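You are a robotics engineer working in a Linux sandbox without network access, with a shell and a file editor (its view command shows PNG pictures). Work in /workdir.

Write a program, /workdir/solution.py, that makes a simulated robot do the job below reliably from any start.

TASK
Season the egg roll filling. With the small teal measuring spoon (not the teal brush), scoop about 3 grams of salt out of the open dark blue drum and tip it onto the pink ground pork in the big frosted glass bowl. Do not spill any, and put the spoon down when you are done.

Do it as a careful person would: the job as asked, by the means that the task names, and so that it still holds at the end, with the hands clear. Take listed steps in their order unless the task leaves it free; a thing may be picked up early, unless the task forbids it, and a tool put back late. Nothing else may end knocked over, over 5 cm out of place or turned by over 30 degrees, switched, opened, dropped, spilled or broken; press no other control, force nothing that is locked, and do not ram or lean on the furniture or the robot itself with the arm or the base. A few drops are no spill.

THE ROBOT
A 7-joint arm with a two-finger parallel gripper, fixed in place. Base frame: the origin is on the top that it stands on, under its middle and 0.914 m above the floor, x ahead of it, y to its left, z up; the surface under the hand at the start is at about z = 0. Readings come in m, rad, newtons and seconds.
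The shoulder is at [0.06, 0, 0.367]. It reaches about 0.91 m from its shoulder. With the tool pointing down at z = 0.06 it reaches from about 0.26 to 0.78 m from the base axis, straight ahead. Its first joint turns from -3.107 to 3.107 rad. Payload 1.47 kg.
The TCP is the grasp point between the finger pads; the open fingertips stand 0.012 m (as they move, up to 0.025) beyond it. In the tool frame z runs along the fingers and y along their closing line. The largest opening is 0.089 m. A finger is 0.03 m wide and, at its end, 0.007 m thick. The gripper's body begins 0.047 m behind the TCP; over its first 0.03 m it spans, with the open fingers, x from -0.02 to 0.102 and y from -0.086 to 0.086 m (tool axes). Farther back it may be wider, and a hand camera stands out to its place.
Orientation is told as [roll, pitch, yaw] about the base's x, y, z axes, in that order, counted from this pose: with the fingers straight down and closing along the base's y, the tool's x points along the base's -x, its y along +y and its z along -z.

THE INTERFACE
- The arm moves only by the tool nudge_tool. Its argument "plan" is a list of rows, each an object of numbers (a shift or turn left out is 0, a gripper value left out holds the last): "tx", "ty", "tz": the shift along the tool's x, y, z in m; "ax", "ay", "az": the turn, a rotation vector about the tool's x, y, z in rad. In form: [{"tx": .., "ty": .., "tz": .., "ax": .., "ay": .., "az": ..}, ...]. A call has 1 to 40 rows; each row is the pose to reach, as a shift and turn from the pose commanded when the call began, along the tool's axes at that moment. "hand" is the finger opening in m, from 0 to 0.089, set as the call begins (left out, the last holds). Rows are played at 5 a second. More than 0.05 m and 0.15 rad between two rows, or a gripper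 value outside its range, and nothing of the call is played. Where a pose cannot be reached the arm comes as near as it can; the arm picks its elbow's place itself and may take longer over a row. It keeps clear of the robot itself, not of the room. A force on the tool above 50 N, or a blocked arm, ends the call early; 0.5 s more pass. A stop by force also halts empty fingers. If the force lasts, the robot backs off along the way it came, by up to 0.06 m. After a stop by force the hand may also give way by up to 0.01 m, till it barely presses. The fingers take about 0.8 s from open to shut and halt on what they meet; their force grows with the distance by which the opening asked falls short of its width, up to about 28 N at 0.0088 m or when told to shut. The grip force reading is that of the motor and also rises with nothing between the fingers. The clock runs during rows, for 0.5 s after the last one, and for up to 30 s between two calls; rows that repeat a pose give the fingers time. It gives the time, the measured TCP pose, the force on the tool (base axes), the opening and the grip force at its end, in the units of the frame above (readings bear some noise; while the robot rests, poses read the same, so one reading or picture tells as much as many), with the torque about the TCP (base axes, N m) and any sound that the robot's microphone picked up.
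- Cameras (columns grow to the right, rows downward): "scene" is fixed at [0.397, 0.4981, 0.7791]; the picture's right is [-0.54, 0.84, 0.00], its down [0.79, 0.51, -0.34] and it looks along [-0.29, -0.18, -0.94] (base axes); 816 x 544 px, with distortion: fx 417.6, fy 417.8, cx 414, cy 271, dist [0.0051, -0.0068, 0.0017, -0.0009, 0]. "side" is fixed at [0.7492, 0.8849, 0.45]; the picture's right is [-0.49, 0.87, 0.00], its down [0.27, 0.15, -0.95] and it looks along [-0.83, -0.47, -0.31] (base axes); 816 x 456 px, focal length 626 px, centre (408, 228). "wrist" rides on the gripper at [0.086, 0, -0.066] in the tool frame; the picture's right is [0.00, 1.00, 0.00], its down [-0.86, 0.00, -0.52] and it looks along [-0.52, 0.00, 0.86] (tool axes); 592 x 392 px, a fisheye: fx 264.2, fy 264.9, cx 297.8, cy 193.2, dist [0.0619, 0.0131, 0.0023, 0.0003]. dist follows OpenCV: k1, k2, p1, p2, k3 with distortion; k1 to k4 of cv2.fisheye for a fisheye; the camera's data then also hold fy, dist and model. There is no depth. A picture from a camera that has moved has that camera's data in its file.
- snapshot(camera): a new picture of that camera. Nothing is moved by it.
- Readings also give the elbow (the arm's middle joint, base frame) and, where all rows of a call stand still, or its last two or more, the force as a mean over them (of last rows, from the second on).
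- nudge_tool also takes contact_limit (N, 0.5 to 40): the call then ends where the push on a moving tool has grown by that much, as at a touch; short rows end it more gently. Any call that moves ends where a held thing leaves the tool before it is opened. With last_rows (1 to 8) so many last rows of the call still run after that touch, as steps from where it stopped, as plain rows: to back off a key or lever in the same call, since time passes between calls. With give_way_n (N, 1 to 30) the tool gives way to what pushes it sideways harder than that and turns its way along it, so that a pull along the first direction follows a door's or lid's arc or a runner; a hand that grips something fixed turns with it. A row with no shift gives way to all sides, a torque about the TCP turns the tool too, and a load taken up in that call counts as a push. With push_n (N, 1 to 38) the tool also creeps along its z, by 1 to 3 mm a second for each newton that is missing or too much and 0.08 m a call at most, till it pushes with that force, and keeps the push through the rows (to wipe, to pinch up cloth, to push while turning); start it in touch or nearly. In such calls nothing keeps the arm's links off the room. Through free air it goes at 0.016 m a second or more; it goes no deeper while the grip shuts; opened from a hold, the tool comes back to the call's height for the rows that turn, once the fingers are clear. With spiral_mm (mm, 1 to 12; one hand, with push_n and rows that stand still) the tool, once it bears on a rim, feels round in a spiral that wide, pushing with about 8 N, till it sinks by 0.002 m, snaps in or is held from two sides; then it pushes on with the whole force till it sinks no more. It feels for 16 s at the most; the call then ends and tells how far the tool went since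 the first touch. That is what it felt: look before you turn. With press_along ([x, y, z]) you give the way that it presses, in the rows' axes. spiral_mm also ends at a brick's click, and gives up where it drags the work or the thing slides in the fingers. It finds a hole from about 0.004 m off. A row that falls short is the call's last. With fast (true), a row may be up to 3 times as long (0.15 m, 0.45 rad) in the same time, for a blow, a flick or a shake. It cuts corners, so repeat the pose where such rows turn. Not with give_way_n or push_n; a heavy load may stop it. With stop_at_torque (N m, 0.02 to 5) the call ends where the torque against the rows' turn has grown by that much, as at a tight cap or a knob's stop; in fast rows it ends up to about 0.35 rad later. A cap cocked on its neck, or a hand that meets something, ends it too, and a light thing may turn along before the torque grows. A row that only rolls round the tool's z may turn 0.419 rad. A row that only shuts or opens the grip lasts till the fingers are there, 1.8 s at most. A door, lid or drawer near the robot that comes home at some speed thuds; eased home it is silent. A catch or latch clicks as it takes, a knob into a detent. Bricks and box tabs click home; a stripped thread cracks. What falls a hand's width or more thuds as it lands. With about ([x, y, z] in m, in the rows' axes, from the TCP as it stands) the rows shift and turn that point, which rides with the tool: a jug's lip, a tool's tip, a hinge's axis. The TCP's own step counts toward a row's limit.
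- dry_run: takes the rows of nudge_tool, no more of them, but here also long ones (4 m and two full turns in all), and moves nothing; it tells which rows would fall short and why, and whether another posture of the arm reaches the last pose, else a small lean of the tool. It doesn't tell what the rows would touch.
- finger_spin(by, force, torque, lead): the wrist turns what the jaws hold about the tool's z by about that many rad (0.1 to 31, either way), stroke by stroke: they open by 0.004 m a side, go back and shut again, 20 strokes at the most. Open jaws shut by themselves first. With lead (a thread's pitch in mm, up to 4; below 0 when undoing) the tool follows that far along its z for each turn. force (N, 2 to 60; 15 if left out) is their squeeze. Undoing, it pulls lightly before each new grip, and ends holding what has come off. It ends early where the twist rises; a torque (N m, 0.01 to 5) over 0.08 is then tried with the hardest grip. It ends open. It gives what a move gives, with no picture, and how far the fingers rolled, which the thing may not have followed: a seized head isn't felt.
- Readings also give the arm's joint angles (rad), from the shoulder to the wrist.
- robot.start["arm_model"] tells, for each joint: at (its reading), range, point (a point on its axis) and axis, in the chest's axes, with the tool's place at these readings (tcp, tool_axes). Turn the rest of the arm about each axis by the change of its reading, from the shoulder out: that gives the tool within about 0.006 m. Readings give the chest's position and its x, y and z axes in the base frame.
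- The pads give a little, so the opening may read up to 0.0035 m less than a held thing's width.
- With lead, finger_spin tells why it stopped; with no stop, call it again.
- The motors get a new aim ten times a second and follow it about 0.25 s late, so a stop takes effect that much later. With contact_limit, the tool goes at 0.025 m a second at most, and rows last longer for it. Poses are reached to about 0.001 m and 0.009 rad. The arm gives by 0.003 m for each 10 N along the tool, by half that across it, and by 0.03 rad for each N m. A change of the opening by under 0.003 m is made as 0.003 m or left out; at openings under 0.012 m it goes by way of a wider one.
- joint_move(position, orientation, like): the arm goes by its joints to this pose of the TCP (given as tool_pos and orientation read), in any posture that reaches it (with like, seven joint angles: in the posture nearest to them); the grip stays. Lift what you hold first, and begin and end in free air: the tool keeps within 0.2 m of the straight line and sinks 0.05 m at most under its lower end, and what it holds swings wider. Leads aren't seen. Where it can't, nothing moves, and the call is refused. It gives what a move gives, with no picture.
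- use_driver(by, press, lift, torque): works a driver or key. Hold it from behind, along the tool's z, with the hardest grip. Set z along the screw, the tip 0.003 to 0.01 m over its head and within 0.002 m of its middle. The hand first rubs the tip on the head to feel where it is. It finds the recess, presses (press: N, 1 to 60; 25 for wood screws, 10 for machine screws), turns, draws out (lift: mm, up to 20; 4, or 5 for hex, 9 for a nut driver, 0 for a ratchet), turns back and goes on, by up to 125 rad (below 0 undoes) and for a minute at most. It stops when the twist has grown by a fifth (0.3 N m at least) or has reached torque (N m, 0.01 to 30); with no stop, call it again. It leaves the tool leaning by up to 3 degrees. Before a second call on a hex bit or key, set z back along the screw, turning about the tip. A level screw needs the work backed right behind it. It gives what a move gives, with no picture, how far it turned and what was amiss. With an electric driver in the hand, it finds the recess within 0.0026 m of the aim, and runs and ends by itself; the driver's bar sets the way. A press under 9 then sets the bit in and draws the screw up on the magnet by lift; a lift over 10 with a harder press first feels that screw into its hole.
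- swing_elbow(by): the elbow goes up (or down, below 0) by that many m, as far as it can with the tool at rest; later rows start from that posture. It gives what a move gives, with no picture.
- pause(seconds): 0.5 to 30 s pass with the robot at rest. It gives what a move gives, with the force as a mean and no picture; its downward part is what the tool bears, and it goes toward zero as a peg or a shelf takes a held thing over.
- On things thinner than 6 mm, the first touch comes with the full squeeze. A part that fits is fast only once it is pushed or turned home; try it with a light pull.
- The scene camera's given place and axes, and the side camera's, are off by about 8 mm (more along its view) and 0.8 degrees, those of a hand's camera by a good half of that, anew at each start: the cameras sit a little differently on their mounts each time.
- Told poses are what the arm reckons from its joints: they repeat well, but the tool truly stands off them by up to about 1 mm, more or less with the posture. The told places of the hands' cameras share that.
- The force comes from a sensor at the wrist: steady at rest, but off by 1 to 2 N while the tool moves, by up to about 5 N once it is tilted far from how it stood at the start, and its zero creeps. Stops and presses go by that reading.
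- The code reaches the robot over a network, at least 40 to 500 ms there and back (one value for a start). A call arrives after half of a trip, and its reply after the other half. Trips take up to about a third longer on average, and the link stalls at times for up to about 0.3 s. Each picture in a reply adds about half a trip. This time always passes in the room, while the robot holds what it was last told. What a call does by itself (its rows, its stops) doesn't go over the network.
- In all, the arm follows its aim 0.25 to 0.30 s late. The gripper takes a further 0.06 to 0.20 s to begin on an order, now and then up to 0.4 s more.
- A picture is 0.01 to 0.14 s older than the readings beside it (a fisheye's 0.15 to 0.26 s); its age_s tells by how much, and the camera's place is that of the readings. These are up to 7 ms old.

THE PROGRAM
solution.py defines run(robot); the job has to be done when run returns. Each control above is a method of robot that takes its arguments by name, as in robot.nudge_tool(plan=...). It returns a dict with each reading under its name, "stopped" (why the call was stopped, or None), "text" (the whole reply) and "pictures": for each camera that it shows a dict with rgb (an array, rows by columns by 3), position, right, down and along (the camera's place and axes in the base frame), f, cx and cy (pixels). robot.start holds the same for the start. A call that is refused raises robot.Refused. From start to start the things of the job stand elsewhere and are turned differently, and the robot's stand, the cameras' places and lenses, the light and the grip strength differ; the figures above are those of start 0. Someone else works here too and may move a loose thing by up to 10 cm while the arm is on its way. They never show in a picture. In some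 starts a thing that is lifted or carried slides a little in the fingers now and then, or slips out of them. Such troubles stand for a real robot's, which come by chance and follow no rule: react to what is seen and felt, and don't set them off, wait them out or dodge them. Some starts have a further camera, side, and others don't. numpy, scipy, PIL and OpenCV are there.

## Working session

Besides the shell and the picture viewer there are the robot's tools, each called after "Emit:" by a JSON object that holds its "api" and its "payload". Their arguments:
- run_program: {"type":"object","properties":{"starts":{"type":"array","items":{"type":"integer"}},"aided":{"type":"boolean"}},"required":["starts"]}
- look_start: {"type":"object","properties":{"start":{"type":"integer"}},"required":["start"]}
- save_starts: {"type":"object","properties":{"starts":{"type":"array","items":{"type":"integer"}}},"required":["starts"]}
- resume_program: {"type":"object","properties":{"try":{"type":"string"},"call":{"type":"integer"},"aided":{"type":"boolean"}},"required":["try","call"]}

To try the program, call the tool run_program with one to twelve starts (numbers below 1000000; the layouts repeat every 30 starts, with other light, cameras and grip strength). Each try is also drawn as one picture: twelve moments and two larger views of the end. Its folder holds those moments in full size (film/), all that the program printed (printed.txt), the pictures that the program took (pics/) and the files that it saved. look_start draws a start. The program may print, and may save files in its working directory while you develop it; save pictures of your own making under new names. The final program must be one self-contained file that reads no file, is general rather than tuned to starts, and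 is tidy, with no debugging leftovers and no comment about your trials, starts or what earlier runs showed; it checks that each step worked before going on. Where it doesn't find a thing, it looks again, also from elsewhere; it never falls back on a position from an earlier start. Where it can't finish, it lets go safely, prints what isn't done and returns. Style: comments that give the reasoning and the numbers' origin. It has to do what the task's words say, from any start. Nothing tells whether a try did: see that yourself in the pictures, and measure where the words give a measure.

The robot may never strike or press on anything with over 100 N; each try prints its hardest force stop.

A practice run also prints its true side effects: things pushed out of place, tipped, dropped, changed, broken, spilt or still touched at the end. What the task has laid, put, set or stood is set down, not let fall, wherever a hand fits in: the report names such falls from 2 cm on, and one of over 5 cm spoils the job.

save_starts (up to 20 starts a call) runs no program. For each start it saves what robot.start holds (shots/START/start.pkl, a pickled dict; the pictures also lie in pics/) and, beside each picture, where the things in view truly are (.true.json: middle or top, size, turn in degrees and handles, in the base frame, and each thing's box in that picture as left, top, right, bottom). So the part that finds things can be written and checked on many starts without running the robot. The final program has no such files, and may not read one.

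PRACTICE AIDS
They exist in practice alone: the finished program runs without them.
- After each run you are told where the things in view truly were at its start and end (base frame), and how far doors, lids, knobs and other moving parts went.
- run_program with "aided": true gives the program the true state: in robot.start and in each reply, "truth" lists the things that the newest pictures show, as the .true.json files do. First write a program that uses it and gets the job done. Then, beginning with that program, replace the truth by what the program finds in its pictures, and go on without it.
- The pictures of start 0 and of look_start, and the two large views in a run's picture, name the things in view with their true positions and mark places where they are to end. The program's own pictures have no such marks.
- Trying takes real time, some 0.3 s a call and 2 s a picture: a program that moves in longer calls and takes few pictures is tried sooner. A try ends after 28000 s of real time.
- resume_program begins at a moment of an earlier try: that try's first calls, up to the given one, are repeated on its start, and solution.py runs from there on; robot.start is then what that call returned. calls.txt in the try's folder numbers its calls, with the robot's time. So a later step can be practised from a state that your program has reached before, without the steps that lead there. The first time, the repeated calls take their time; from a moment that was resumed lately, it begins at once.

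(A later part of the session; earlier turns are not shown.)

Emit:
{"api": "run_program", "payload": {"starts": [160,161,162,163,164,165,166,167,168,169,170,171]}}

```text
start 160: the program ran to its end; ended at 309 s after 116 calls; force stops 0; side effects: none; picture: runs/050_start160/film.png
truly, at the start (base frame, m): teal measuring spoon middle [0.054, 0.474, 0.003], turned 34.0 degrees; salt drum middle [0.26, 0.46, 0.064], turned 0.0 degrees; frosted glass bowl middle [0.02, 0.676, 0.078], turned 0.0 degrees; egg roll middle [0.282, 0.27, 0.018], turned 90.0 degrees; egg roll middle [0.327, 0.27, 0.018], turned 93.0 degrees; egg roll middle [0.237, 0.27, 0.018], turned 87.0 degrees; egg roll middle [0.372, 0.27, 0.018], turned 96.0 degrees; steel tray middle [0.33, 0.27, 0.009], turned 0.0 degrees; egg middle [0.502, 0.527, 0.025], turned -11.0 degrees
truly, at the end (base frame, m): teal measuring spoon middle [0.021, 0.488, 0.003], turned -30.0 degrees; salt drum middle [0.26, 0.46, 0.064], turned 0.0 degrees; frosted glass bowl middle [0.02, 0.676, 0.078], turned 0.0 degrees; teal pastry brush middle [-0.112, 0.391, 0.062], turned 109.0 degrees; brush cup middle [-0.105, 0.375, 0.038], turned 0.0 degrees; cornstarch lid middle [-0.245, 0.247, 0.148], turned 0.0 degrees; egg roll wrapper middle [0.041, 0.26, 0.005], its own corners [[-0.057, 0.177, 0.003], [0.12, 0.161, 0.005], [0.136, 0.339, 0.005], [-0.041, 0.355, 0.004]], 100% lying open; egg roll wrapper middle [0.043, 0.255, 0.004], its own corners [[-0.04, 0.158, 0.004], [0.137, 0.17, 0.004], [0.126, 0.348, 0.004], [-0.052, 0.336, 0.004]], 100% lying open; egg roll wrapper middle [0.044, 0.259, 0.002], its own corners [[-0.043, 0.165, 0.002], [0.135, 0.171, 0.001], [0.13, 0.349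, 0.002], [-0.048, 0.343, 0.002]], 100% lying open
77 surve ; 100 begin ; 106 begin -0.02 sw [0.03,3.14,0.35,0.17]; 132 pick True; 146 begin 0.35 tr [0.31,0.65]; 161 put_d ; 168 find_ [0.307, 0.65]; [171 nudge_tool z0.338 None arm can: row 8 (row 8: the arm is stretched; short by 0.023 m and 0.0 rad)
joint] 181 begin 0.43 sw [0.09,0.0,0.79,0.0]; 205 pick True; w4.5=0.03; 215 begin 0.36 tr [2.62,0.96]; w4.5=2.31; w4.8=2.94; 257 begin 0.32 tr ; w5.1=0.01; 277 turn_ True; 283 begin -0.06 tr [-0.02,0.51]; 299 put_d ; 306 find_ [-0.023, 0.514]; About 2.9 g of salt are on the pork, and the spoon is put down.

start 161: the program ran to its end; ended at 219 s after 111 calls; force stops 0; side effects: none; picture: runs/050_start161/film.png
truly, at the start (base frame, m): teal measuring spoon middle [0.281, 0.281, 0.003], turned -62.0 degrees; salt drum middle [0.474, 0.177, 0.064], turned -45.0 degrees; frosted glass bowl middle [0.457, 0.499, 0.078], turned -45.0 degrees; teal pastry brush middle [0.163, 0.391, 0.062], turned 64.0 degrees; cutting board middle [0.503, 0.535, 0.008], turned -37.0 degrees; brush cup middle [0.156, 0.375, 0.038], turned -45.0 degrees; carrot piece middle [0.31, 0.572, 0.023], turned -25.0 degrees; egg roll middle [0.323, 0.059, 0.018], turned 42.0 degrees; egg roll wrapper middle [0.177, 0.19, 0.005], its own corners [[0.049, 0.201, 0.003], [0.163, 0.065, 0.005], [0.301, 0.179, 0.005], [0.186, 0.315, 0.004]], 100% lying open; egg roll wrapper middle [0.179, 0.187, 0.002], its own corners [[0.051, 0.182, 0.002], [0.181, 0.061, 0.001], [0.304, 0.191, 0.002], [0.173, 0.312, 0.002]], 100% lying open; egg roll wrapper middle [0.174, 0.19, 0.003], its own corners [[0.046, 0.197, 0.002], [0.165, 0.064, 0.002], [0.298, 0.183, 0.003], [0.179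, 0.316, 0.002]], 100% lying open; egg roll wrapper middle [0.175, 0.185, 0.004], its own corners [[0.049, 0.176, 0.004], [0.182, 0.059, 0.004], [0.3, 0.193, 0.004], [0.165, 0.31, 0.004]], 100% lying open; egg roll wrapper middle [0.175, 0.188, 0.001], its own corners [[0.047, 0.19, 0.001], [0.171, 0.061, 0.001], [0.3, 0.185, 0.001], [0.176, 0.313, 0.001]], 100% lying open; garlic powder jar middle [0.742, 0.41, 0.056], turned -30.0 degrees; egg roll middle [0.355, 0.027, 0.018], turned 45.0 degrees; egg roll middle [0.387, -0.005, 0.018], turned 48.0 degrees
truly, at the end (base frame, m): teal measuring spoon middle [0.383, 0.309, 0.003], turned -180.0 degrees; salt drum middle [0.474, 0.177, 0.064], turned -45.0 degrees; frosted glass bowl middle [0.457, 0.499, 0.078], turned -45.0 degrees; teal pastry brush middle [0.163, 0.391, 0.062], turned 64.0 degrees; brush cup middle [0.156, 0.375, 0.038], turned -45.0 degrees; cornstarch lid middle [-0.034, 0.383, 0.148], turned -45.0 degrees; egg roll wrapper middle [0.177, 0.19, 0.005], its own corners [[0.049, 0.201, 0.003], [0.163, 0.065, 0.005], [0.301, 0.179, 0.005], [0.186, 0.315, 0.004]], 100% lying open; egg roll wrapper middle [0.174, 0.19, 0.003], its own corners [[0.046, 0.197, 0.002], [0.165, 0.064, 0.002], [0.298, 0.183, 0.003], [0.179, 0.316, 0.002]], 100% lying open; egg roll wrapper middle [0.175, 0.185, 0.004], its own corners [[0.049, 0.176, 0.004], [0.182, 0.059, 0.004], [0.3, 0.193, 0.004], [0.165, 0.31, 0.004]], 100% lying open; egg roll wrapper middle [0.179, 0.187, 0.002], its own corners [[0.051, 0.182, 0.002], [0.181, 0.061, 0.001], [0.304, 0.191, 0.002], [0.173, 0.312, 0.002]], 100% lying open; egg roll wrapper middle [0.175, 0.188, 0.001], its own corners [[0.047, 0.19, 0.001], [0.171, 0.061, 0.001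], [0.3, 0.185, 0.001], [0.176, 0.313, 0.001]], 100% lying open
69 surve ; 101 begin 0.09 sw [0.09,0.0,0.79,0.0]; 122 pick True; w4.5=0.08; 152 begin 0.30 sw [5.5,0.96]; w4.5=2.75; 174 begin 0.32 tr ; w4.8=0.04; 191 turn_ True; 196 begin -0.21 tr [0.43,0.31]; 210 put_d ; 216 find_ [0.43, 0.309]; About 2.8 g of salt are on the pork, and the spoon is put down.

start 162: the program ran to its end; ended at 307 s after 127 calls; force stops 0; side effects: none; picture: runs/050_start162/film.png
truly, at the start (base frame, m): teal measuring spoon middle [0.381, 0.333, 0.003], turned -39.0 degrees; salt drum middle [0.474, 0.177, 0.064], turned -45.0 degrees; frosted glass bowl middle [0.457, 0.499, 0.078], turned -45.0 degrees; egg roll middle [0.355, 0.027, 0.018], turned 45.0 degrees; egg roll middle [0.387, -0.005, 0.018], turned 48.0 degrees; egg roll middle [0.323, 0.059, 0.018], turned 42.0 degrees; egg roll middle [0.419, -0.036, 0.018], turned 51.0 degrees; steel tray middle [0.389, -0.007, 0.009], turned -45.0 degrees; egg middle [0.692, 0.054, 0.025], turned -56.0 degrees; egg roll wrapper middle [0.177, 0.19, 0.005], its own corners [[0.049, 0.201, 0.003], [0.163, 0.065, 0.005], [0.301, 0.179, 0.005], [0.186, 0.315, 0.004]], 100% lying open; egg roll wrapper middle [0.175, 0.185, 0.004], its own corners [[0.048, 0.176, 0.004], [0.182, 0.059, 0.004], [0.3, 0.193, 0.004], [0.165, 0.31, 0.004]], 100% lying open; egg roll wrapper middle [0.179, 0.187, 0.002], its own corners [[0.051, 0.182, 0.002], [0.181, 0.061, 0.001], [0.303, 0.191, 0.002], [0.173, 0.312, 0.002]], 100% lying open; egg roll wrapper middle [0.174, 0.19, 0.003], its own corners [[0.046, 0.197, 0.002], [0.165, 0.064, 0.002], [0.298, 0.183, 0.003], [0.179, 0.316, 0.002]], 100% lying open; egg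 roll wrapper middle [0.175, 0.188, 0.001], its own corners [[0.047, 0.19, 0.001], [0.171, 0.061, 0.001], [0.3, 0.185, 0.001], [0.176, 0.313, 0.001]], 100% lying open
truly, at the end (base frame, m): teal measuring spoon middle [0.473, 0.281, 0.003], turned -10.0 degrees; salt drum middle [0.474, 0.177, 0.064], turned -45.0 degrees; frosted glass bowl middle [0.457, 0.499, 0.078], turned -45.0 degrees
truly, parts that move: kitchen scale tare button slides from 0 (shut) to 2 (open) mm: -0 at the start, -0 to -0 on the way, -0 at the end
69 surve ; 93 begin ; 93 begin ; 103 begin 0.02 sw [0.31,0.29]; 123 slide ; 132 find_ [0.324, 0.317]; 132 begin ; 140 begin 0.12 sw [0.05,0.0,0.35,0.0]; 164 pick True; 174 begin 0.60 tr [0.57,0.15]; 188 put_d ; 194 find_ [0.568, 0.15]; 202 begin 0.43 sw [0.09,0.0,0.79,0.0]; 224 pick True; w4.5=0.31; 232 begin 0.36 tr [2.09,0.96]; w4.5=2.94; 256 begin 0.31 tr ; w4.8=0.05; 275 turn_ True; 282 begin -0.06 tr [0.43,0.29]; 291 touch 2; 296 put_d ; 302 find_ [0.423, 0.288]; [305 nudge_tool z0.343 None arm can: row 9 (row 9: the arm is stretched; short by 0.022 m and 0.0 rad)
joint] About 2.9 g of salt are on the pork, and the spoon is put down.

start 163: the program ran to its end; ended at 298 s after 130 calls; force stops 0; side effects: none; picture: runs/050_start163/film.png
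truly, at the start (base frame, m): teal measuring spoon middle [0.293, 0.392, 0.003], turned 121.0 degrees; salt drum middle [0.474, 0.177, 0.064], turned -45.0 degrees; frosted glass bowl middle [0.457, 0.499, 0.078], turned -45.0 degrees; egg roll middle [0.387, -0.005, 0.018], turned 48.0 degrees; egg roll middle [0.355, 0.027, 0.018], turned 45.0 degrees; egg roll middle [0.419, -0.036, 0.018], turned 51.0 degrees; egg roll middle [0.323, 0.059, 0.018], turned 42.0 degrees; steel tray middle [0.389, -0.007, 0.009], turned -45.0 degrees; egg middle [0.692, 0.054, 0.025], turned -56.0 degrees; egg middle [0.735, 0.013, 0.025], turned -88.0 degrees; white plate middle [0.745, 0.059, 0.012], turned -45.0 degrees; egg roll wrapper middle [0.177, 0.19, 0.005], its own corners [[0.049, 0.201, 0.003], [0.163, 0.065, 0.005], [0.301, 0.179, 0.005], [0.186, 0.315, 0.004]], 100% lying open; egg roll wrapper middle [0.179, 0.187, 0.002], its own corners [[0.051, 0.182, 0.002], [0.181, 0.061, 0.001], [0.303, 0.191, 0.002], [0.173, 0.312, 0.002]], 100% lying open; egg roll wrapper middle [0.175, 0.185, 0.004], its own corners [[0.048, 0.176, 0.004], [0.182, 0.059, 0.004], [0.3, 0.193, 0.004], [0.165, 0.31, 0.004]], 100% lying open; egg roll wrapper middle [0.175, 0.188, 0.001], its own corners [[0.047, 0.19, 0.001], [0.171, 0.061, 0.001], [0.3, 0.185, 0.001], [0.176, 0.313, 0.001]], 100% lying open; egg roll wrapper middle [0.174, 0.19, 0.003], its own corners [[0.046, 0.197, 0.002], [0.165, 0.064, 0.002], [0.298, 0.183, 0.003], [0.179, 0.316, 0.002]], 100% lying open
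truly, at the end (base frame, m): teal measuring spoon middle [0.474, 0.284, 0.003], turned -10.0 degrees; salt drum middle [0.474, 0.177, 0.064], turned -45.0 degrees; frosted glass bowl middle [0.457, 0.499, 0.078], turned -45.0 degrees
truly, parts that move: kitchen scale tare button slides from 0 (shut) to 2 (open) mm: -0 at the start, -0 to -0 on the way, -0 at the end
62 surve ; 86 begin ; 86 begin ; 95 begin 0.31 sw [0.31,0.32]; 111 slide ; 119 find_ [0.308, 0.326]; 119 begin ; 129 begin 0.15 sw [0.0,0.0,-0.61,0.0]; 148 pick True; 157 begin 0.24 tr [0.6,0.15]; 171 put_d ; 176 find_ [0.601, 0.155]; [178 nudge_tool z0.379 None arm can: row 9 (row 9: the arm is stretched; short by 0.007 m and 0.0 rad)
joint] 184 begin 0.40 sw [0.09,0.0,0.79,0.0]; 204 pick True; w4.5=0.00; 213 begin 0.22 tr [2.09,0.96]; w4.5=2.60; w4.8=3.32; 251 begin 0.30 tr ; w4.8=0.00; 269 turn_ True; 276 begin -0.18 tr [0.43,0.29]; 289 put_d ; 294 find_ [0.424, 0.293]; [297 nudge_tool z0.332 None arm can: row 8 (row 8: the arm is stretched; short by 0.009 m and 0.0 rad)
joint] About 3.3 g of salt are on the pork, and the spoon is put down.

start 164: the program ran to its end; ended at 718 s after 349 calls; force stops 0; side effects: none; picture: runs/050_start164/film.png
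truly, at the start (base frame, m): teal measuring spoon middle [0.688, -0.136, 0.003], turned 137.0 degrees; salt drum middle [0.863, -0.212, 0.064], turned -45.0 degrees; frosted glass bowl middle [0.846, 0.111, 0.078], turned -45.0 degrees; cornstarch lid middle [0.355, -0.006, 0.148], turned -45.0 degrees; teal pastry brush middle [0.551, 0.002, 0.062], turned 64.0 degrees; cornstarch canister middle [0.355, -0.006, 0.076], turned -45.0 degrees; brush cup middle [0.544, -0.014, 0.038], turned -45.0 degrees; oyster sauce cap middle [0.229, 0.125, 0.29], turned 67.0 degrees; egg roll wrapper middle [0.566, -0.198, 0.005], its own corners [[0.438, -0.188, 0.003], [0.553, -0.324, 0.005], [0.69, -0.21, 0.005], [0.575, -0.073, 0.004]], 100% lying open; egg roll wrapper middle [0.563, -0.198, 0.003], its own corners [[0.435, -0.192, 0.002], [0.554, -0.324, 0.002], [0.687, -0.206, 0.003], [0.568, -0.073, 0.002]], 100% lying open; egg roll wrapper middle [0.564, -0.204, 0.004], its own corners [[0.438, -0.213, 0.004], [0.571, -0.33, 0.004], [0.689, -0.196, 0.004], [0.554, -0.079, 0.004]], 100% lying open; egg roll wrapper middle [0.564, -0.201, 0.001], its own corners [[0.436, -0.199, 0.001], [0.56, -0.327, 0.001], [0.689, -0.204, 0.001], [0.565, -0.076, 0.001]], 100% lying open; oyster sauce bottle middle [0.229, 0.125, 0.147], turned 67.0 degrees; egg roll wrapper middle [0.568, -0.202, 0.002], its own corners [[0.44, -0.206, 0.002], [0.57, -0.328, 0.001], [0.693, -0.198, 0.002], [0.562, -0.076, 0.002]], 100% lying open; big fluted bowl middle [0.505, 0.218, 0.054], turned -45.0 degrees; carrot piece middle [0.67, 0.174, 0.02], turned 55.0 degrees
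truly, at the end (base frame, m): teal measuring spoon middle [0.496, -0.484, 0.003], turned 85.0 degrees; salt drum middle [0.863, -0.212, 0.064], turned -45.0 degrees; frosted glass bowl middle [0.846, 0.111, 0.078], turned -45.0 degrees
65 surve ; 88 begin ; 96 begin 0.43 sw [0.05,3.14,0.0,0.0]; 118 pick True; 125 begin 0.30 tr [0.53,-0.48]; 139 put_d ; 145 find_ [0.526, -0.484]; 155 begin 0.22 sw [0.09,0.0,1.05,0.0]; [175 nudge_tool z0.090 stopped in row 6: the held thing left the tool; th ] Mishap: the spoon slipped out of the fingers.
183 find_ [0.521, -0.48]; 196 begin 0.15 sw [0.09,0.0,1.05,0.0]; [216 nudge_tool z0.072 stopped in row 4: the held thing left the tool; th ] Mishap: the spoon slipped out of the fingers.
224 find_ [0.519, -0.479]; 232 begin 0.15 sw [0.09,0.0,1.05,0.0]; 254 pick True; w4.5=0.01; 255 begin ; Mishap: found no way to scoop.
267 begin 0.17 tr [0.52,-0.48]; 280 put_d ; 347 surve ; 370 begin -0.02 sw [0.09,0.0,1.05,0.0]; 392 pick True; w4.5=0.01; 393 begin ; Mishap: found no way to scoop.
403 begin 0.27 tr [0.49,-0.53]; 416 put_d ; 484 surve ; 506 begin 0.43 sw [0.09,0.0,1.05,0.0]; [526 nudge_tool z0.076 stopped in row 5: the held thing left the tool; th ] Mishap: the spoon slipped out of the fingers.
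534 find_ [0.49, -0.534]; 543 begin 0.42 sw [0.09,0.0,1.05,0.0]; 564 pick True; w4.5=0.02; 565 begin ; Mishap: found no way to scoop.
570 begin 0.43 tr [0.49,-0.53]; 584 put_d ; 650 surve ; 672 begin 0.41 sw [0.09,0.0,1.05,0.0]; 695 pick True; w4.5=0.01; 696 begin ; Mishap: found no way to scoop.
702 begin 0.43 tr [0.49,-0.53]; 715 put_d ; Not done: no salt has been put on the pork.

start 165: the program ran to its end; ended at 295 s after 113 calls; force stops 0; side effects: none; picture: runs/050_start165/film.png
truly, at the start (base frame, m): teal measuring spoon middle [0.128, 0.515, 0.003], turned 172.0 degrees; salt drum middle [0.26, 0.46, 0.064], turned 0.0 degrees; frosted glass bowl middle [0.02, 0.676, 0.078], turned 0.0 degrees; teal pastry brush middle [-0.112, 0.391, 0.062], turned 109.0 degrees; egg roll middle [0.237, 0.27, 0.018], turned 87.0 degrees; egg roll middle [0.282, 0.27, 0.018], turned 90.0 degrees; cutting board middle [0.028, 0.734, 0.008], turned 8.0 degrees; brush cup middle [-0.105, 0.375, 0.038], turned 0.0 degrees; egg roll wrapper middle [0.041, 0.26, 0.005], its own corners [[-0.057, 0.177, 0.003], [0.12, 0.161, 0.005], [0.136, 0.339, 0.005], [-0.041, 0.355, 0.004]], 100% lying open; egg roll wrapper middle [0.044, 0.259, 0.002], its own corners [[-0.043, 0.165, 0.002], [0.135, 0.171, 0.001], [0.13, 0.349, 0.002], [-0.048, 0.343, 0.002]], 100% lying open; egg roll wrapper middle [0.043, 0.255, 0.004], its own corners [[-0.04, 0.158, 0.004], [0.137, 0.17, 0.004], [0.126, 0.348, 0.004], [-0.052, 0.336, 0.004]], 100% lying open; egg roll wrapper middle [0.038, 0.258, 0.003], its own corners [[-0.056, 0.172, 0.002], [0.121, 0.162, 0.002], [0.132, 0.34, 0.003], [-0.046, 0.35, 0.002]], 100% lying open; egg roll middle [0.327, 0.27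, 0.018], turned 93.0 degrees; carrot piece middle [-0.136, 0.624, 0.023], turned 20.0 degrees; steel tray middle [0.33, 0.27, 0.009], turned 0.0 degrees; garlic powder jar middle [0.285, 0.815, 0.056], turned 15.0 degrees
truly, at the end (base frame, m): teal measuring spoon middle [0.094, 0.485, 0.003], turned -139.0 degrees; salt drum middle [0.26, 0.46, 0.064], turned 0.0 degrees; frosted glass bowl middle [0.02, 0.676, 0.078], turned 0.0 degrees; teal pastry brush middle [-0.112, 0.391, 0.062], turned 109.0 degrees; brush cup middle [-0.105, 0.375, 0.038], turned 0.0 degrees; cornstarch lid middle [-0.245, 0.247, 0.148], turned 0.0 degrees; egg roll wrapper middle [0.041, 0.26, 0.005], its own corners [[-0.057, 0.177, 0.003], [0.12, 0.161, 0.005], [0.136, 0.339, 0.005], [-0.041, 0.355, 0.004]], 100% lying open; egg roll wrapper middle [0.038, 0.258, 0.003], its own corners [[-0.056, 0.172, 0.002], [0.121, 0.162, 0.002], [0.132, 0.34, 0.003], [-0.046, 0.35, 0.002]], 100% lying open; egg roll wrapper middle [0.043, 0.255, 0.004], its own corners [[-0.04, 0.158, 0.004], [0.137, 0.17, 0.004], [0.126, 0.348, 0.004], [-0.052, 0.336, 0.004]], 100% lying open; egg roll wrapper middle [0.044, 0.259, 0.002], its own corners [[-0.043, 0.165, 0.002], [0.135, 0.171, 0.001], [0.13, 0.349, 0.002], [-0.048, 0.343, 0.002]], 100% lying open
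73 surve ; 97 begin ; 97 begin ; 106 begin 0.05 sw [0.18,0.43]; 126 slide ; 135 find_ [0.176, 0.437]; 146 begin 0.03 sw [0.09,0.0,0.79,0.0]; 169 pick True; w4.5=0.00; 177 begin 0.30 tr [0.0,0.96]; w4.5=2.20; w4.8=2.58; 227 check 6; w5.1=2.49; w5.8=2.95; 249 begin 0.33 tr ; 250 check 7; 266 check 6; w6.1=0.01; 266 turn_ True; 271 begin -0.21 tr [0.14,0.52]; 286 put_d ; 292 find_ [0.132, 0.515]; About 2.9 g of salt are on the pork, and the spoon is put down.

start 166: the program ran to its end; ended at 798 s after 336 calls; force stops 0; side effects: none; picture: runs/050_start166/film.png
truly, at the start (base frame, m): teal measuring spoon middle [0.033, 0.457, 0.003], turned 89.0 degrees; salt drum middle [0.26, 0.46, 0.064], turned 0.0 degrees; frosted glass bowl middle [0.02, 0.676, 0.078], turned 0.0 degrees; teal pastry brush middle [-0.112, 0.391, 0.062], turned 109.0 degrees; brush cup middle [-0.105, 0.375, 0.038], turned 0.0 degrees; carrot piece middle [-0.149, 0.597, 0.02], turned 100.0 degrees; carrot piece middle [-0.136, 0.624, 0.023], turned 20.0 degrees; cornstarch lid middle [-0.245, 0.247, 0.148], turned 0.0 degrees; big fluted bowl middle [-0.297, 0.511, 0.054], turned 0.0 degrees; garlic powder lid middle [-0.24, 0.665, 0.008], turned 0.0 degrees; cornstarch canister middle [-0.245, 0.247, 0.076], turned 0.0 degrees; oyster sauce cap middle [-0.426, 0.25, 0.29], turned 112.0 degrees; egg roll wrapper middle [0.041, 0.26, 0.005], its own corners [[-0.057, 0.177, 0.003], [0.12, 0.161, 0.005], [0.136, 0.339, 0.005], [-0.041, 0.355, 0.004]], 100% lying open; egg roll wrapper middle [0.038, 0.258, 0.003], its own corners [[-0.056, 0.172, 0.002], [0.121, 0.162, 0.002], [0.132, 0.34, 0.003], [-0.046, 0.35, 0.002]], 100% lying open; egg roll wrapper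 middle [0.044, 0.259, 0.002], its own corners [[-0.043, 0.165, 0.002], [0.135, 0.171, 0.001], [0.13, 0.349, 0.002], [-0.048, 0.343, 0.002]], 100% lying open; egg roll wrapper middle [0.043, 0.255, 0.004], its own corners [[-0.04, 0.158, 0.004], [0.137, 0.17, 0.004], [0.126, 0.348, 0.004], [-0.052, 0.336, 0.004]], 100% lying open
truly, at the end (base frame, m): teal measuring spoon middle [0.153, 0.503, 0.003], turned -120.0 degrees; salt drum middle [0.26, 0.46, 0.064], turned 0.0 degrees; frosted glass bowl middle [0.02, 0.676, 0.078], turned 0.0 degrees; teal pastry brush middle [-0.112, 0.391, 0.062], turned 109.0 degrees
truly, parts that move: linen drawer slides from 0 (shut) to 360 (open) mm: 0 at the start, 0 to 0 on the way, 0 at the end; kitchen scale tare button slides from 0 (shut) to 2 (open) mm: -0 at the start, -0 to -0 on the way, -0 at the end
153 surve ; 183 begin ; 204 begin 0.23 sw [0.07,0.0,-0.61,0.0]; 224 pick True; 244 begin 0.43 sw [0.04,0.42]; 258 put_d ; 263 find_ [0.044, 0.416]; 276 begin 0.12 sw [0.09,0.0,0.79,0.0]; 297 pick True; w4.5=0.09; 323 begin 0.11 tr [1.05,0.96]; 324 check 13; [334 nudge_tool z0.172 None  arm can't take that pose from this posture; short by 0.004 m and 0.052 rad)
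joi] Mishap: the arm was stopped: it fell short of its way.
334 begin ; 334 begin ; 334 put_down!; 425 surve ; 449 begin ; 455 begin 0.04 sw [0.09,0.0,0.0,0.0]; 472 touch -8; 477 pick True; 491 begin 0.68 tr [0.32,0.55]; 498 touch 12; 503 put_d ; 509 find_ [0.315, 0.541]; 516 begin 0.43 sw [0.09,0.0,0.79,0.0]; 537 pick True; w4.5=3.74; 543 begin 0.32 tr ; 560 check 11; w4.1=0.09; 560 turn_ True; 566 begin 0.36 tr [2.88,0.96]; 568 check 9; 582 check 5; w4.1=0.09; 597 check 13; w6.0=0.06; 604 begin 0.78 tr [0.33,0.53]; 613 touch 2; 618 put_d ; 624 find_ [0.334, 0.527]; 632 begin 0.44 sw [0.09,0.0,0.79,0.0]; 653 pick True; w8.4=0.28; 654 renew True; 661 begin 0.37 tr [2.88,0.96]; w8.4=0.48; 694 check 4; w10.8=1.34; 710 check 6; w11.6=1.40; w12.7=1.96; w13.1=3.10; 747 begin 0.31 tr ; 766 check 9; w13.1=0.02; 766 turn_ True; 776 begin 0.15 sw [0.18,0.55]; 789 put_d ; 795 find_ [0.176, 0.543]; About 3.1 g of salt are on the pork, and the spoon is put down.

start 167: the program ran to its end; ended at 368 s after 151 calls; force stops 0; side effects: none; picture: runs/050_start167/film.png
truly, at the start (base frame, m): teal measuring spoon middle [0.336, 0.306, 0.003], turned 74.0 degrees; salt drum middle [0.474, 0.177, 0.064], turned -45.0 degrees; frosted glass bowl middle [0.457, 0.499, 0.078], turned -45.0 degrees; teal pastry brush middle [0.162, 0.391, 0.062], turned 64.0 degrees; brush cup middle [0.155, 0.375, 0.038], turned -45.0 degrees; cornstarch lid middle [-0.034, 0.383, 0.148], turned -45.0 degrees; egg roll wrapper middle [0.177, 0.19, 0.005], its own corners [[0.049, 0.201, 0.003], [0.163, 0.065, 0.005], [0.301, 0.179, 0.005], [0.186, 0.315, 0.004]], 100% lying open; egg roll wrapper middle [0.174, 0.19, 0.003], its own corners [[0.046, 0.197, 0.002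], [0.165, 0.064, 0.002], [0.298, 0.183, 0.003], [0.179, 0.316, 0.002]], 100% lying open; egg roll wrapper middle [0.175, 0.185, 0.004], its own corners [[0.048, 0.176, 0.004], [0.182, 0.059, 0.004], [0.3, 0.193, 0.004], [0.165, 0.31, 0.004]], 100% lying open; egg roll wrapper middle [0.179, 0.187, 0.002], its own corners [[0.051, 0.182, 0.002], [0.181, 0.061, 0.001], [0.303, 0.191, 0.002], [0.173, 0.312, 0.002]], 100% lying open; cornstarch canister middle [-0.034, 0.383, 0.076], turned -45.0 degrees; carrot piece middle [0.281, 0.563, 0.02], turned 55.0 degrees; carrot piece middle [0.31, 0.573, 0.023], turned -25.0 degrees; onion piece middle [0.386, 0.559, 0.022], turned -15.0 degrees; big fluted bowl middle [0.116, 0.607, 0.054], turned -45.0 degrees; egg roll middle [0.323, 0.059, 0.018], turned 42.0 degrees
truly, at the end (base frame, m): teal measuring spoon middle [0.477, 0.282, 0.003], turned -10.0 degrees; salt drum middle [0.474, 0.177, 0.064], turned -45.0 degrees; frosted glass bowl middle [0.457, 0.499, 0.078], turned -45.0 degrees
62 surve ; 87 begin ; 94 begin 0.31 sw [0.05,0.0,-0.35,0.0]; 115 pick True; 128 begin 0.36 tr [0.64,0.26]; 142 put_d ; 146 find_ [0.643, 0.26]; 155 begin 0.43 sw [0.09,0.0,0.79,0.0]; 176 pick True; w4.5=0.24; 183 begin 0.35 tr [2.09,0.96]; w4.5=2.49; w4.8=3.43; 219 begin 0.31 tr ; w4.6=0.10; 234 turn_ True; 240 begin 0.36 tr [2.09,0.96]; w4.6=0.52; w5.8=0.76; w7.3=1.30; w8.1=1.86; w8.6=2.73; 322 begin 0.32 tr ; w8.9=0.02; 339 turn_ True; 346 begin -0.00 tr [0.43,0.29]; 359 put_d ; 364 find_ [0.43, 0.292]; [366 nudge_tool z0.359 None arm can: row 9 (row 9: the arm is stretched; short by 0.026 m and 0.0 rad)
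joint] About 2.7 g of salt are on the pork, and the spoon is put down.

start 168: the program ran to its end; ended at 258 s after 112 calls; force stops 0; side effects: none; picture: runs/050_start168/film.png
truly, at the start (base frame, m): teal measuring spoon middle [0.298, 0.339, 0.003], turned -62.0 degrees; salt drum middle [0.474, 0.177, 0.064], turned -45.0 degrees; frosted glass bowl middle [0.457, 0.499, 0.078], turned -45.0 degrees; egg roll middle [0.419, -0.036, 0.018], turned 51.0 degrees; egg roll middle [0.387, -0.005, 0.018], turned 48.0 degrees; egg roll middle [0.355, 0.027, 0.018], turned 45.0 degrees; steel tray middle [0.389, -0.007, 0.009], turned -45.0 degrees; egg roll middle [0.323, 0.059, 0.018], turned 42.0 degrees; egg middle [0.692, 0.054, 0.025], turned -56.0 degrees
truly, at the end (base frame, m): teal measuring spoon middle [0.346, 0.26, 0.003], turned -100.0 degrees; salt drum middle [0.474, 0.177, 0.064], turned -45.0 degrees; frosted glass bowl middle [0.457, 0.499, 0.078], turned -45.0 degrees; egg roll middle [0.323, 0.059, 0.018], turned 42.0 degrees; teal pastry brush middle [0.162, 0.391, 0.062], turned 64.0 degrees; egg roll wrapper middle [0.177, 0.19, 0.005], its own corners [[0.049, 0.201, 0.003], [0.163, 0.065, 0.005], [0.301, 0.179, 0.005], [0.186, 0.315, 0.004]], 100% lying open; egg roll middle [0.355, 0.027, 0.018], turned 45.0 degrees; egg roll wrapper middle [0.175, 0.185, 0.004], its own corners [[0.048, 0.176, 0.004], [0.182, 0.059, 0.004], [0.3, 0.193, 0.004], [0.165, 0.31, 0.004]], 100% lying open; egg roll wrapper middle [0.179, 0.187, 0.002], its own corners [[0.051, 0.182, 0.002], [0.181, 0.061, 0.001], [0.303, 0.191, 0.002], [0.173, 0.312, 0.002]], 100% lying open; egg roll wrapper middle [0.174, 0.19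, 0.003], its own corners [[0.046, 0.197, 0.002], [0.165, 0.064, 0.002], [0.298, 0.183, 0.003], [0.179, 0.316, 0.002]], 100% lying open; brush cup middle [0.155, 0.375, 0.038], turned -45.0 degrees
60 surve ; 91 begin 0.01 sw [0.08,0.0,0.79,0.0]; 111 pick True; w4.5=0.14; 119 begin 0.30 tr [2.09,0.96]; w4.5=3.52; 139 begin 0.31 tr ; w4.2=0.10; 155 turn_ True; 162 begin 0.31 tr [2.09,0.96]; w4.2=0.14; w6.1=1.61; w6.7=2.79; 212 begin 0.30 tr ; w7.0=0.04; 230 turn_ True; 237 begin -0.04 sw [0.36,0.31]; 245 touch 2; 250 put_d ; 255 find_ [0.357, 0.308]; About 2.8 g of salt are on the pork, and the spoon is put down.

start 169: the program ran to its end; ended at 2784 s after 1244 calls; force stops 0; side effects: measuring spoon tipped; picture: runs/050_start169/film.png
truly, at the start (base frame, m): teal measuring spoon middle [0.056, 0.424, 0.003], turned 88.0 degrees; salt drum middle [0.26, 0.46, 0.064], turned 0.0 degrees; frosted glass bowl middle [0.02, 0.676, 0.078], turned 0.0 degrees; teal pastry brush middle [-0.112, 0.391, 0.062], turned 109.0 degrees; brush cup middle [-0.105, 0.375, 0.038], turned 0.0 degrees; egg roll wrapper middle [0.041, 0.26, 0.005], its own corners [[-0.057, 0.177, 0.003], [0.12, 0.161, 0.005], [0.136, 0.339, 0.005], [-0.041, 0.355, 0.004]], 100% lying open; egg roll wrapper middle [0.038, 0.258, 0.003], its own corners [[-0.056, 0.172, 0.002], [0.121, 0.162, 0.002], [0.132, 0.34, 0.003], [-0.046, 0.35, 0.002]], 100% lying open; egg roll wrapper middle [0.044, 0.259, 0.002], its own corners [[-0.043, 0.165, 0.002], [0.135, 0.171, 0.001], [0.13, 0.349, 0.002], [-0.048, 0.343, 0.002]], 100% lying open; egg roll wrapper middle [0.043, 0.255, 0.004], its own corners [[-0.04, 0.158, 0.004], [0.137, 0.17, 0.004], [0.126, 0.348, 0.004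], [-0.052, 0.336, 0.004]], 100% lying open; carrot piece middle [-0.149, 0.597, 0.02], turned 100.0 degrees; carrot piece middle [-0.136, 0.624, 0.023], turned 20.0 degrees; cornstarch lid middle [-0.245, 0.247, 0.148], turned 0.0 degrees; onion piece middle [-0.072, 0.668, 0.022], turned 30.0 degrees; egg roll middle [0.237, 0.27, 0.018], turned 87.0 degrees; cornstarch canister middle [-0.245, 0.247, 0.076], turned 0.0 degrees; cutting board middle [0.028, 0.734, 0.008], turned 8.0 degrees
truly, at the end (base frame, m): teal measuring spoon middle [0.428, 0.623, 0.007], turned 19.0 degrees; salt drum middle [0.26, 0.46, 0.064], turned 0.0 degrees; frosted glass bowl middle [0.02, 0.676, 0.078], turned 0.0 degrees; egg middle [0.502, 0.527, 0.025], turned -11.0 degrees; garlic powder jar middle [0.285, 0.815, 0.056], turned 15.0 degrees; white plate middle [0.535, 0.568, 0.012], turned 0.0 degrees; egg middle [0.561, 0.529, 0.025], turned -43.0 degrees
truly, parts that move: kitchen scale tare button slides from 0 (shut) to 2 (open) mm: -0 at the start, -0 to -0 on the way, -0 at the end
egin 0.33 tr ; 1193 check 6; w8.8=0.06; 1193 turn_ True; 1199 begin 0.65 tr [0.36,0.53]; 1212 put_d ; 1217 find_ [0.362, 0.528]; 1226 begin 0.43 sw [0.09,0.0,0.79,0.0]; [1245 nudge_tool z0.136 stopped in row 9: the held thing left the tool; th ] Mishap: the spoon slipped out of the fingers.
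1251 find_ [0.42, 0.498]; 1253 begin ; 1253 begin ; 1253 begin ; 1265 begin 0.17 sw [0.05,3.14,0.0,0.0]; 1278 touch 4; 1283 pick False; 1291 find_ [0.417, 0.498]; 1291 begin ; 1291 begin ; 1303 begin -0.15 sw [0.39,0.51]; 1315 touch 13; 1318 slide ; 1326 find_ [0.392, 0.511]; 1333 begin 0.29 sw [0.09,0.0,0.79,0.0]; 1347 touch 5; [1352 nudge_tool z0.127 stopped in row 8: the held thing left the tool; th ] Mishap: the spoon slipped out of the fingers.
1373 find_ [0.365, 0.505]; 1375 begin ; 1375 begin ; 1382 begin 0.35 sw [0.39,0.51]; 1394 touch 8; 1397 slide ; 1405 find_ [0.39, 0.504]; 1405 begin ; 1412 begin 0.10 sw [0.03,0.0,0.0,0.0]; 1432 pick False; 1440 find_ [0.392, 0.51]; 1440 begin ; 1446 begin 0.16 sw [0.03,0.0,0.0,0.17]; 1460 touch -2; 1465 pick False; 1472 find_ [0.398, 0.51]; 1472 begin ; 1480 begin -0.04 sw [0.05,0.0,-0.35,-0.17]; 1496 touch -2; 1501 pick False; 1508 find_ [0.4, 0.511]; 1508 begin ; 1518 begin -0.02 sw [0.05,3.14,0.35,0.0]; 1539 pick True; [1550 joint_move z0.407 the held thing left the tool; the commanded pose i ] Mishap: the spoon slipped out of the fingers.
1587 find_ [0.367, 0.596]; 1588 begin ; 1588 begin ; 1588 begin ; 1588 begin ; Mishap: the hand can't get at the spoon.
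1657 surve ; 1680 begin ; 1686 begin 0.06 sw [0.0,3.14,0.35,0.0]; 1706 pick False; 1805 find_ [0.362, 0.606]; 1805 begin ; 1805 begin ; 1805 begin ; 1805 begin ; Mishap: the hand can't get at the spoon.
2163 surve ; 2196 begin ; 2196 begin ; 2204 begin 0.23 sw [0.29,0.71]; 2215 touch 11; 2220 slide ; 2269 find_ [0.364, 0.606]; 2269 begin ; 2269 begin ; 2269 begin ; 2269 begin ; Mishap: the hand can't get at the spoon.
2636 surve ; 2666 begin ; 2666 begin ; 2666 begin ; 2677 begin 0.14 sw [0.0,0.0,-0.35,0.0]; 2692 touch 2; 2697 pick False; 2704 find_ [0.372, 0.604]; 2704 begin ; 2704 begin ; 2704 begin ; 2714 begin 0.17 sw [0.0,0.26,-0.35,0.0]; 2728 touch 2; 2733 pick False; 2740 find_ [0.374, 0.606]; 2740 begin ; 2740 begin ; 2740 begin ; 2754 begin 0.13 sw [0.0,2.88,0.7,0.0]; 2767 touch 3; 2772 pick False; 2780 find_ [0.38, 0.605]; 2780 begin ; 2780 begin ; 2780 begin ; 2780 begin ; Mishap: the hand can't get at the spoon.
Not done: no salt has been put on the pork.

start 170: the program ran to its end; ended at 297 s after 132 calls; force stops 0; side effects: none; picture: runs/050_start170/film.png
truly, at the start (base frame, m): teal measuring spoon middle [0.35, 0.352, 0.003], turned 160.0 degrees; salt drum middle [0.474, 0.177, 0.064], turned -45.0 degrees; frosted glass bowl middle [0.457, 0.499, 0.078], turned -45.0 degrees; teal pastry brush middle [0.162, 0.391, 0.062], turned 64.0 degrees; brush cup middle [0.155, 0.375, 0.038], turned -45.0 degrees; egg roll wrapper middle [0.177, 0.19, 0.005], its own corners [[0.049, 0.201, 0.003], [0.163, 0.065, 0.005], [0.301, 0.179, 0.005], [0.186, 0.315, 0.004]], 100% lying open; egg roll wrapper middle [0.179, 0.187, 0.002], its own corners [[0.051, 0.182, 0.002], [0.181, 0.061, 0.001], [0.303, 0.191, 0.002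], [0.173, 0.312, 0.002]], 100% lying open; egg roll wrapper middle [0.175, 0.185, 0.004], its own corners [[0.048, 0.176, 0.004], [0.182, 0.059, 0.004], [0.3, 0.193, 0.004], [0.165, 0.31, 0.004]], 100% lying open; egg roll wrapper middle [0.174, 0.19, 0.003], its own corners [[0.046, 0.197, 0.002], [0.165, 0.064, 0.002], [0.298, 0.183, 0.003], [0.179, 0.316, 0.002]], 100% lying open; egg roll middle [0.323, 0.059, 0.018], turned 42.0 degrees; egg roll middle [0.355, 0.027, 0.018], turned 45.0 degrees; carrot piece middle [0.31, 0.573, 0.023], turned -25.0 degrees; carrot piece middle [0.281, 0.563, 0.02], turned 55.0 degrees; cornstarch lid middle [-0.034, 0.383, 0.148], turned -45.0 degrees; egg roll middle [0.387, -0.005, 0.018], turned 48.0 degrees; steel tray middle [0.389, -0.007, 0.009], turned -45.0 degrees
truly, at the end (base frame, m): teal measuring spoon middle [0.401, 0.298, 0.003], turned 170.0 degrees; salt drum middle [0.474, 0.177, 0.064], turned -45.0 degrees; frosted glass bowl middle [0.457, 0.499, 0.078], turned -45.0 degrees; teal pastry brush middle [0.162, 0.391, 0.062], turned 64.0 degrees; brush cup middle [0.155, 0.375, 0.038], turned -45.0 degrees; egg roll wrapper middle [0.177, 0.19, 0.005], its own corners [[0.049, 0.201, 0.003], [0.163, 0.065, 0.005], [0.301, 0.179, 0.005], [0.186, 0.315, 0.004]], 100% lying open; egg roll middle [0.323, 0.059, 0.018], turned 42.0 degrees; egg roll wrapper middle [0.175, 0.185, 0.004], its own corners [[0.048, 0.176, 0.004], [0.182, 0.059, 0.004], [0.3, 0.193, 0.004], [0.165, 0.31, 0.004]], 100% lying open; egg roll wrapper middle [0.179, 0.187, 0.002], its own corners [[0.051, 0.182, 0.002], [0.181, 0.061, 0.001], [0.303, 0.191, 0.002], [0.173, 0.312, 0.002]], 100% lying open
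61 surve ; 86 begin ; 86 begin ; 94 begin 0.06 sw [0.38,0.29]; 111 slide ; 119 find_ [0.378, 0.289]; 119 begin ; 128 begin 0.15 sw [0.07,0.0,0.35,0.0]; 148 pick True; 158 begin 0.66 tr [0.27,0.41]; 171 put_d ; 176 find_ [0.267, 0.398]; 182 begin 0.34 sw [0.09,0.0,0.79,0.0]; 201 pick True; w4.5=0.11; 212 begin 0.15 tr [1.31,0.96]; 228 check 19; w4.5=0.33; w6.3=2.96; 248 begin 0.31 tr ; 266 check 7; w6.6=0.05; 266 turn_ True; 276 begin 0.09 sw [0.45,0.29]; 290 put_d ; 294 find_ [0.45, 0.286]; About 3.0 g of salt are on the pork, and the spoon is put down.

start 171: the program ran to its end; ended at 429 s after 202 calls; force stops 0; side effects: none; picture: runs/050_start171/film.png
truly, at the start (base frame, m): teal measuring spoon middle [0.306, 0.333, 0.003], turned -130.0 degrees; salt drum middle [0.509, 0.142, 0.064], turned -45.0 degrees; frosted glass bowl middle [0.492, 0.464, 0.078], turned -45.0 degrees; cornstarch lid middle [0.001, 0.348, 0.148], turned -45.0 degrees; oyster sauce cap middle [-0.125, 0.478, 0.29], turned 67.0 degrees; cornstarch canister middle [0.001, 0.348, 0.076], turned -45.0 degrees; teal pastry brush middle [0.198, 0.356, 0.062], turned 64.0 degrees; oyster sauce bottle middle [-0.125, 0.478, 0.147], turned 67.0 degrees; brush cup middle [0.191, 0.339, 0.038], turned -45.0 degrees; big fluted bowl middle [0.151, 0.571, 0.054], turned -45.0 degrees; egg roll wrapper middle [0.212, 0.155, 0.005], its own corners [[0.085, 0.166, 0.003], [0.199, 0.029, 0.005], [0.336, 0.143, 0.005], [0.222, 0.28, 0.004]], 100% lying open; egg roll wrapper middle [0.209, 0.155, 0.003], its own corners [[0.081, 0.161, 0.002], [0.2, 0.029, 0.002], [0.334, 0.148, 0.003], [0.214, 0.28, 0.002]], 100% lying open; egg roll wrapper middle [0.211,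 0.15, 0.004], its own corners [[0.084, 0.14, 0.004], [0.217, 0.024, 0.004], [0.335, 0.158, 0.004], [0.201, 0.275, 0.004]], 100% lying open; egg roll wrapper middle [0.211, 0.152, 0.001], its own corners [[0.083, 0.154, 0.001], [0.206, 0.026, 0.001], [0.335, 0.149, 0.001], [0.212, 0.278, 0.001]], 100% lying open; egg roll wrapper middle [0.214, 0.152, 0.002], its own corners [[0.086, 0.147, 0.002], [0.216, 0.025, 0.001], [0.339, 0.155, 0.002], [0.209, 0.277, 0.002]], 100% lying open; carrot piece middle [0.317, 0.528, 0.02], turned 55.0 degrees
truly, at the end (base frame, m): teal measuring spoon middle [0.396, 0.273, 0.003], turned -120.0 degrees; salt drum middle [0.509, 0.142, 0.064], turned -45.0 degrees; frosted glass bowl middle [0.492, 0.464, 0.078], turned -45.0 degrees; teal pastry brush middle [0.198, 0.356, 0.062], turned 64.0 degrees; egg roll wrapper middle [0.212, 0.155, 0.005], its own corners [[0.085, 0.166, 0.003], [0.199, 0.029, 0.005], [0.336, 0.143, 0.005], [0.222, 0.28, 0.004]], 100% lying open; egg roll wrapper middle [0.211, 0.15, 0.004], its own corners [[0.084, 0.14, 0.004], [0.217, 0.024, 0.004], [0.335, 0.158, 0.004], [0.201, 0.275, 0.004]], 100% lying open; egg roll wrapper middle [0.214, 0.152, 0.002], its own corners [[0.086, 0.147, 0.002], [0.216, 0.025, 0.001], [0.339, 0.155, 0.002], [0.209, 0.277, 0.002]], 100% lying open; egg roll wrapper middle [0.209, 0.155, 0.003], its own corners [[0.081, 0.161, 0.002], [0.2, 0.029, 0.002], [0.334, 0.148, 0.003], [0.214, 0.28, 0.002]], 100% lying open; egg roll middle [0.358, 0.024, 0.018], turned 42.0 degrees; egg roll wrapper middle [0.211, 0.152, 0.001], its own corners [[0.083, 0.154, 0.001], [0.206, 0.026, 0.001], [0.335, 0.149, 0.001], [0.212, 0.278, 0.001]], 100% lying open; brush cup middle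 [0.191, 0.339, 0.038], turned -45.0 degrees; egg roll middle [0.39, -0.008, 0.018], turned 45.0 degrees; cornstarch lid middle [0.001, 0.348, 0.148], turned -45.0 degrees
truly, parts that move: gas can cover turns from 0 (shut) to 100 (open) degrees: -0 at the start, -0 to -0 on the way, -0 at the end; gas stove knob turns from 0 (shut) to 165 (open) degrees: 0 at the start, 0 to 0 on the way, 0 at the end
206 surve ; 233 begin ; 248 begin 0.22 sw [0.05,3.14,-0.35,0.0]; 268 pick True; 277 begin 0.48 tr [0.44,0.22]; 290 put_d ; 295 find_ [0.444, 0.222]; 309 begin 0.23 sw [0.09,0.0,0.66,0.0]; 330 pick True; w4.5=0.06; 364 begin 0.28 sw [5.76,0.96]; w4.5=3.05; 385 begin 0.24 tr ; w4.5=0.00; 402 turn_ True; 407 begin -0.14 tr [0.42,0.31]; 421 put_d ; 426 find_ [0.419, 0.312]; About 3.1 g of salt are on the pork, and the spoon is put down.
```

```bash
cd /workdir; head -c 3200 runs/050_start169/printed.txt
```

```text
59 surve ; 84 begin ; 96 begin 0.31 sw [0.03,3.14,0.35,0.0]; 115 pick True; 133 begin 0.24 tr [0.35,0.54]; 146 put_d ; 151 find_ [0.352, 0.543]; 161 begin 0.43 sw [0.09,0.0,0.79,0.0]; 180 pick True; w4.5=0.26; 188 begin 0.37 tr [2.88,0.96]; 204 check 6; w4.5=2.41; 219 check 9; w4.8=3.40; 223 begin 0.30 tr ; 237 check 15; w4.6=0.14; 237 turn_ True; 242 begin 0.38 tr [2.88,0.96]; 243 check 5; w4.6=0.15; 264 begin 0.77 tr [0.35,0.51]; [266 nudge_tool z0.108 stopped in row 2: the held thing left the tool; th ] Mishap: the spoon slipped out of the fingers.
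273 find_ [0.353, 0.494]; 281 begin 0.44 sw [0.09,0.0,0.79,0.0]; 290 pick False; 298 find_ [0.357, 0.579]; 298 begin ; 298 begin ; 308 begin 0.37 sw [0.33,0.59]; 309 slide ; 314 find_ [0.344, 0.588]; 314 begin ; 325 begin 0.13 sw [0.05,3.14,0.0,0.0]; 340 touch -5; 344 pick False; 352 find_ [0.362, 0.585]; 352 begin ; 352 begin ; 362 begin 0.37 sw [0.33,0.57]; 374 touch 3; 377 slide ; 385 find_ [0.345, 0.578]; 385 begin ; 395 begin 0.30 sw [0.05,0.0,0.35,0.0]; 409 touch -5; 415 pick True; 420 begin 0.80 tr [0.37,0.5]; 433 put_d ; 438 find_ [0.369, 0.501]; 444 begin 0.41 sw [0.09,0.0,0.79,0.0]; 464 pick True; 465 check 10; w6.5=1.34; 471 begin 0.37 tr [2.88,0.96]; w6.5=1.14; [496 nudge_tool z0.206 stopped in row 38: the held thing left the tool; t ] Mishap: the spoon slipped out of the fingers with salt in it.
520 find_ [0.248, 0.458]; 522 begin ; 528 begin 0.28 sw [0.09,0.0,-0.35,0.0]; 542 touch -8; 547 pick True; 560 begin 0.74 tr [0.34,0.53]; 567 touch 10; 572 put_d ; 576 find_ [0.338, 0.527]; 583 begin 0.43 sw [0.09,0.0,0.79,0.0]; 602 pick True; 604 check 10; w7.7=1.08; 610 begin 0.37 tr [2.88,0.96]; w7.7=1.85; [630 nudge_tool z0.209 stopped in row 11: the held thing left the tool; t ] Mishap: the spoon slipped out of the fingers with salt in it.
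651 find_ [0.437, 0.404]; 653 begin ; 653 begin ; 661 begin 0.21 sw [0.44,0.43]; 673 touch -2; 676 slide ; 684 find_ [0.435, 0.421]; 684 begin ; 692 begin 0.21 sw [0.05,0.0,0.0,0.0]; 712 pick True; 726 begin 0.57 tr [0.31,0.66]; 740 put_d ; 744 find_ [0.307, 0.665]; [747 nudge_tool z0.368 None m can: row 10 (row 10: the arm is stretched; short by 0.019 m and 0.0 rad)
joint] 753 begin 0.43 sw [0.09,0.0,0.79,0.0]; 772 pick True; 773 check 5; w8.2=0.26; 780 begin 0.37 tr [2.88,0.96]; 796 check 14; w8.2=0.31; 811 check 7; w10.0=1.43; 825 check 7; w10.7=1.99; 828 begin 0.30 tr ; 842 check 11; w11.0=0.11; 842 turn_ True; 849 begin 0.72 tr [0.33,0.53]; 862 put_d ; 867 find_ [0.335, 0.526]; 875 begin 0.43 sw [0.09,0.0,0.79,0.0]; 894 pick True; w11.0=0.30; 895 renew True; 901 begin 0.37 tr [2.88,0.96]; w11.0=1.63; 933 check 14; w11.6=1.36; w12.8=2.62; w13.1=3.88; 966 begin 0.30 tr ; 980 check 5; w12.6=0.29; 980 turn_ True; 985 begin 0.38 tr [2.88,0.96]; w12.6=0.15; 1015 check 5; w14.5=2.24; 1018 begin 0.30 tr ; w14.8=0.30; 1032 turn_ True; 1039 begin 0.75 tr [0.32,0.56]; 1052 put_d ; 1057 find_ [0.328, 0.552]; 1064 begin 0.43 sw [0.09,0.0,0.79,0.0]; 1084 pick True; 1085 check 6; w14.8=0.31; 1085 renew True; 1091 begin 0.37 tr [2.88,0.96]; w14.8=1.72; 1114 begin 0.09 tr [1.83,0.96]; w4.5=1.72; w5.4=1.71; 1159 check 8; w6.8=1.67; 1173 check 8; w8.5=2.25; 1176 be
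```

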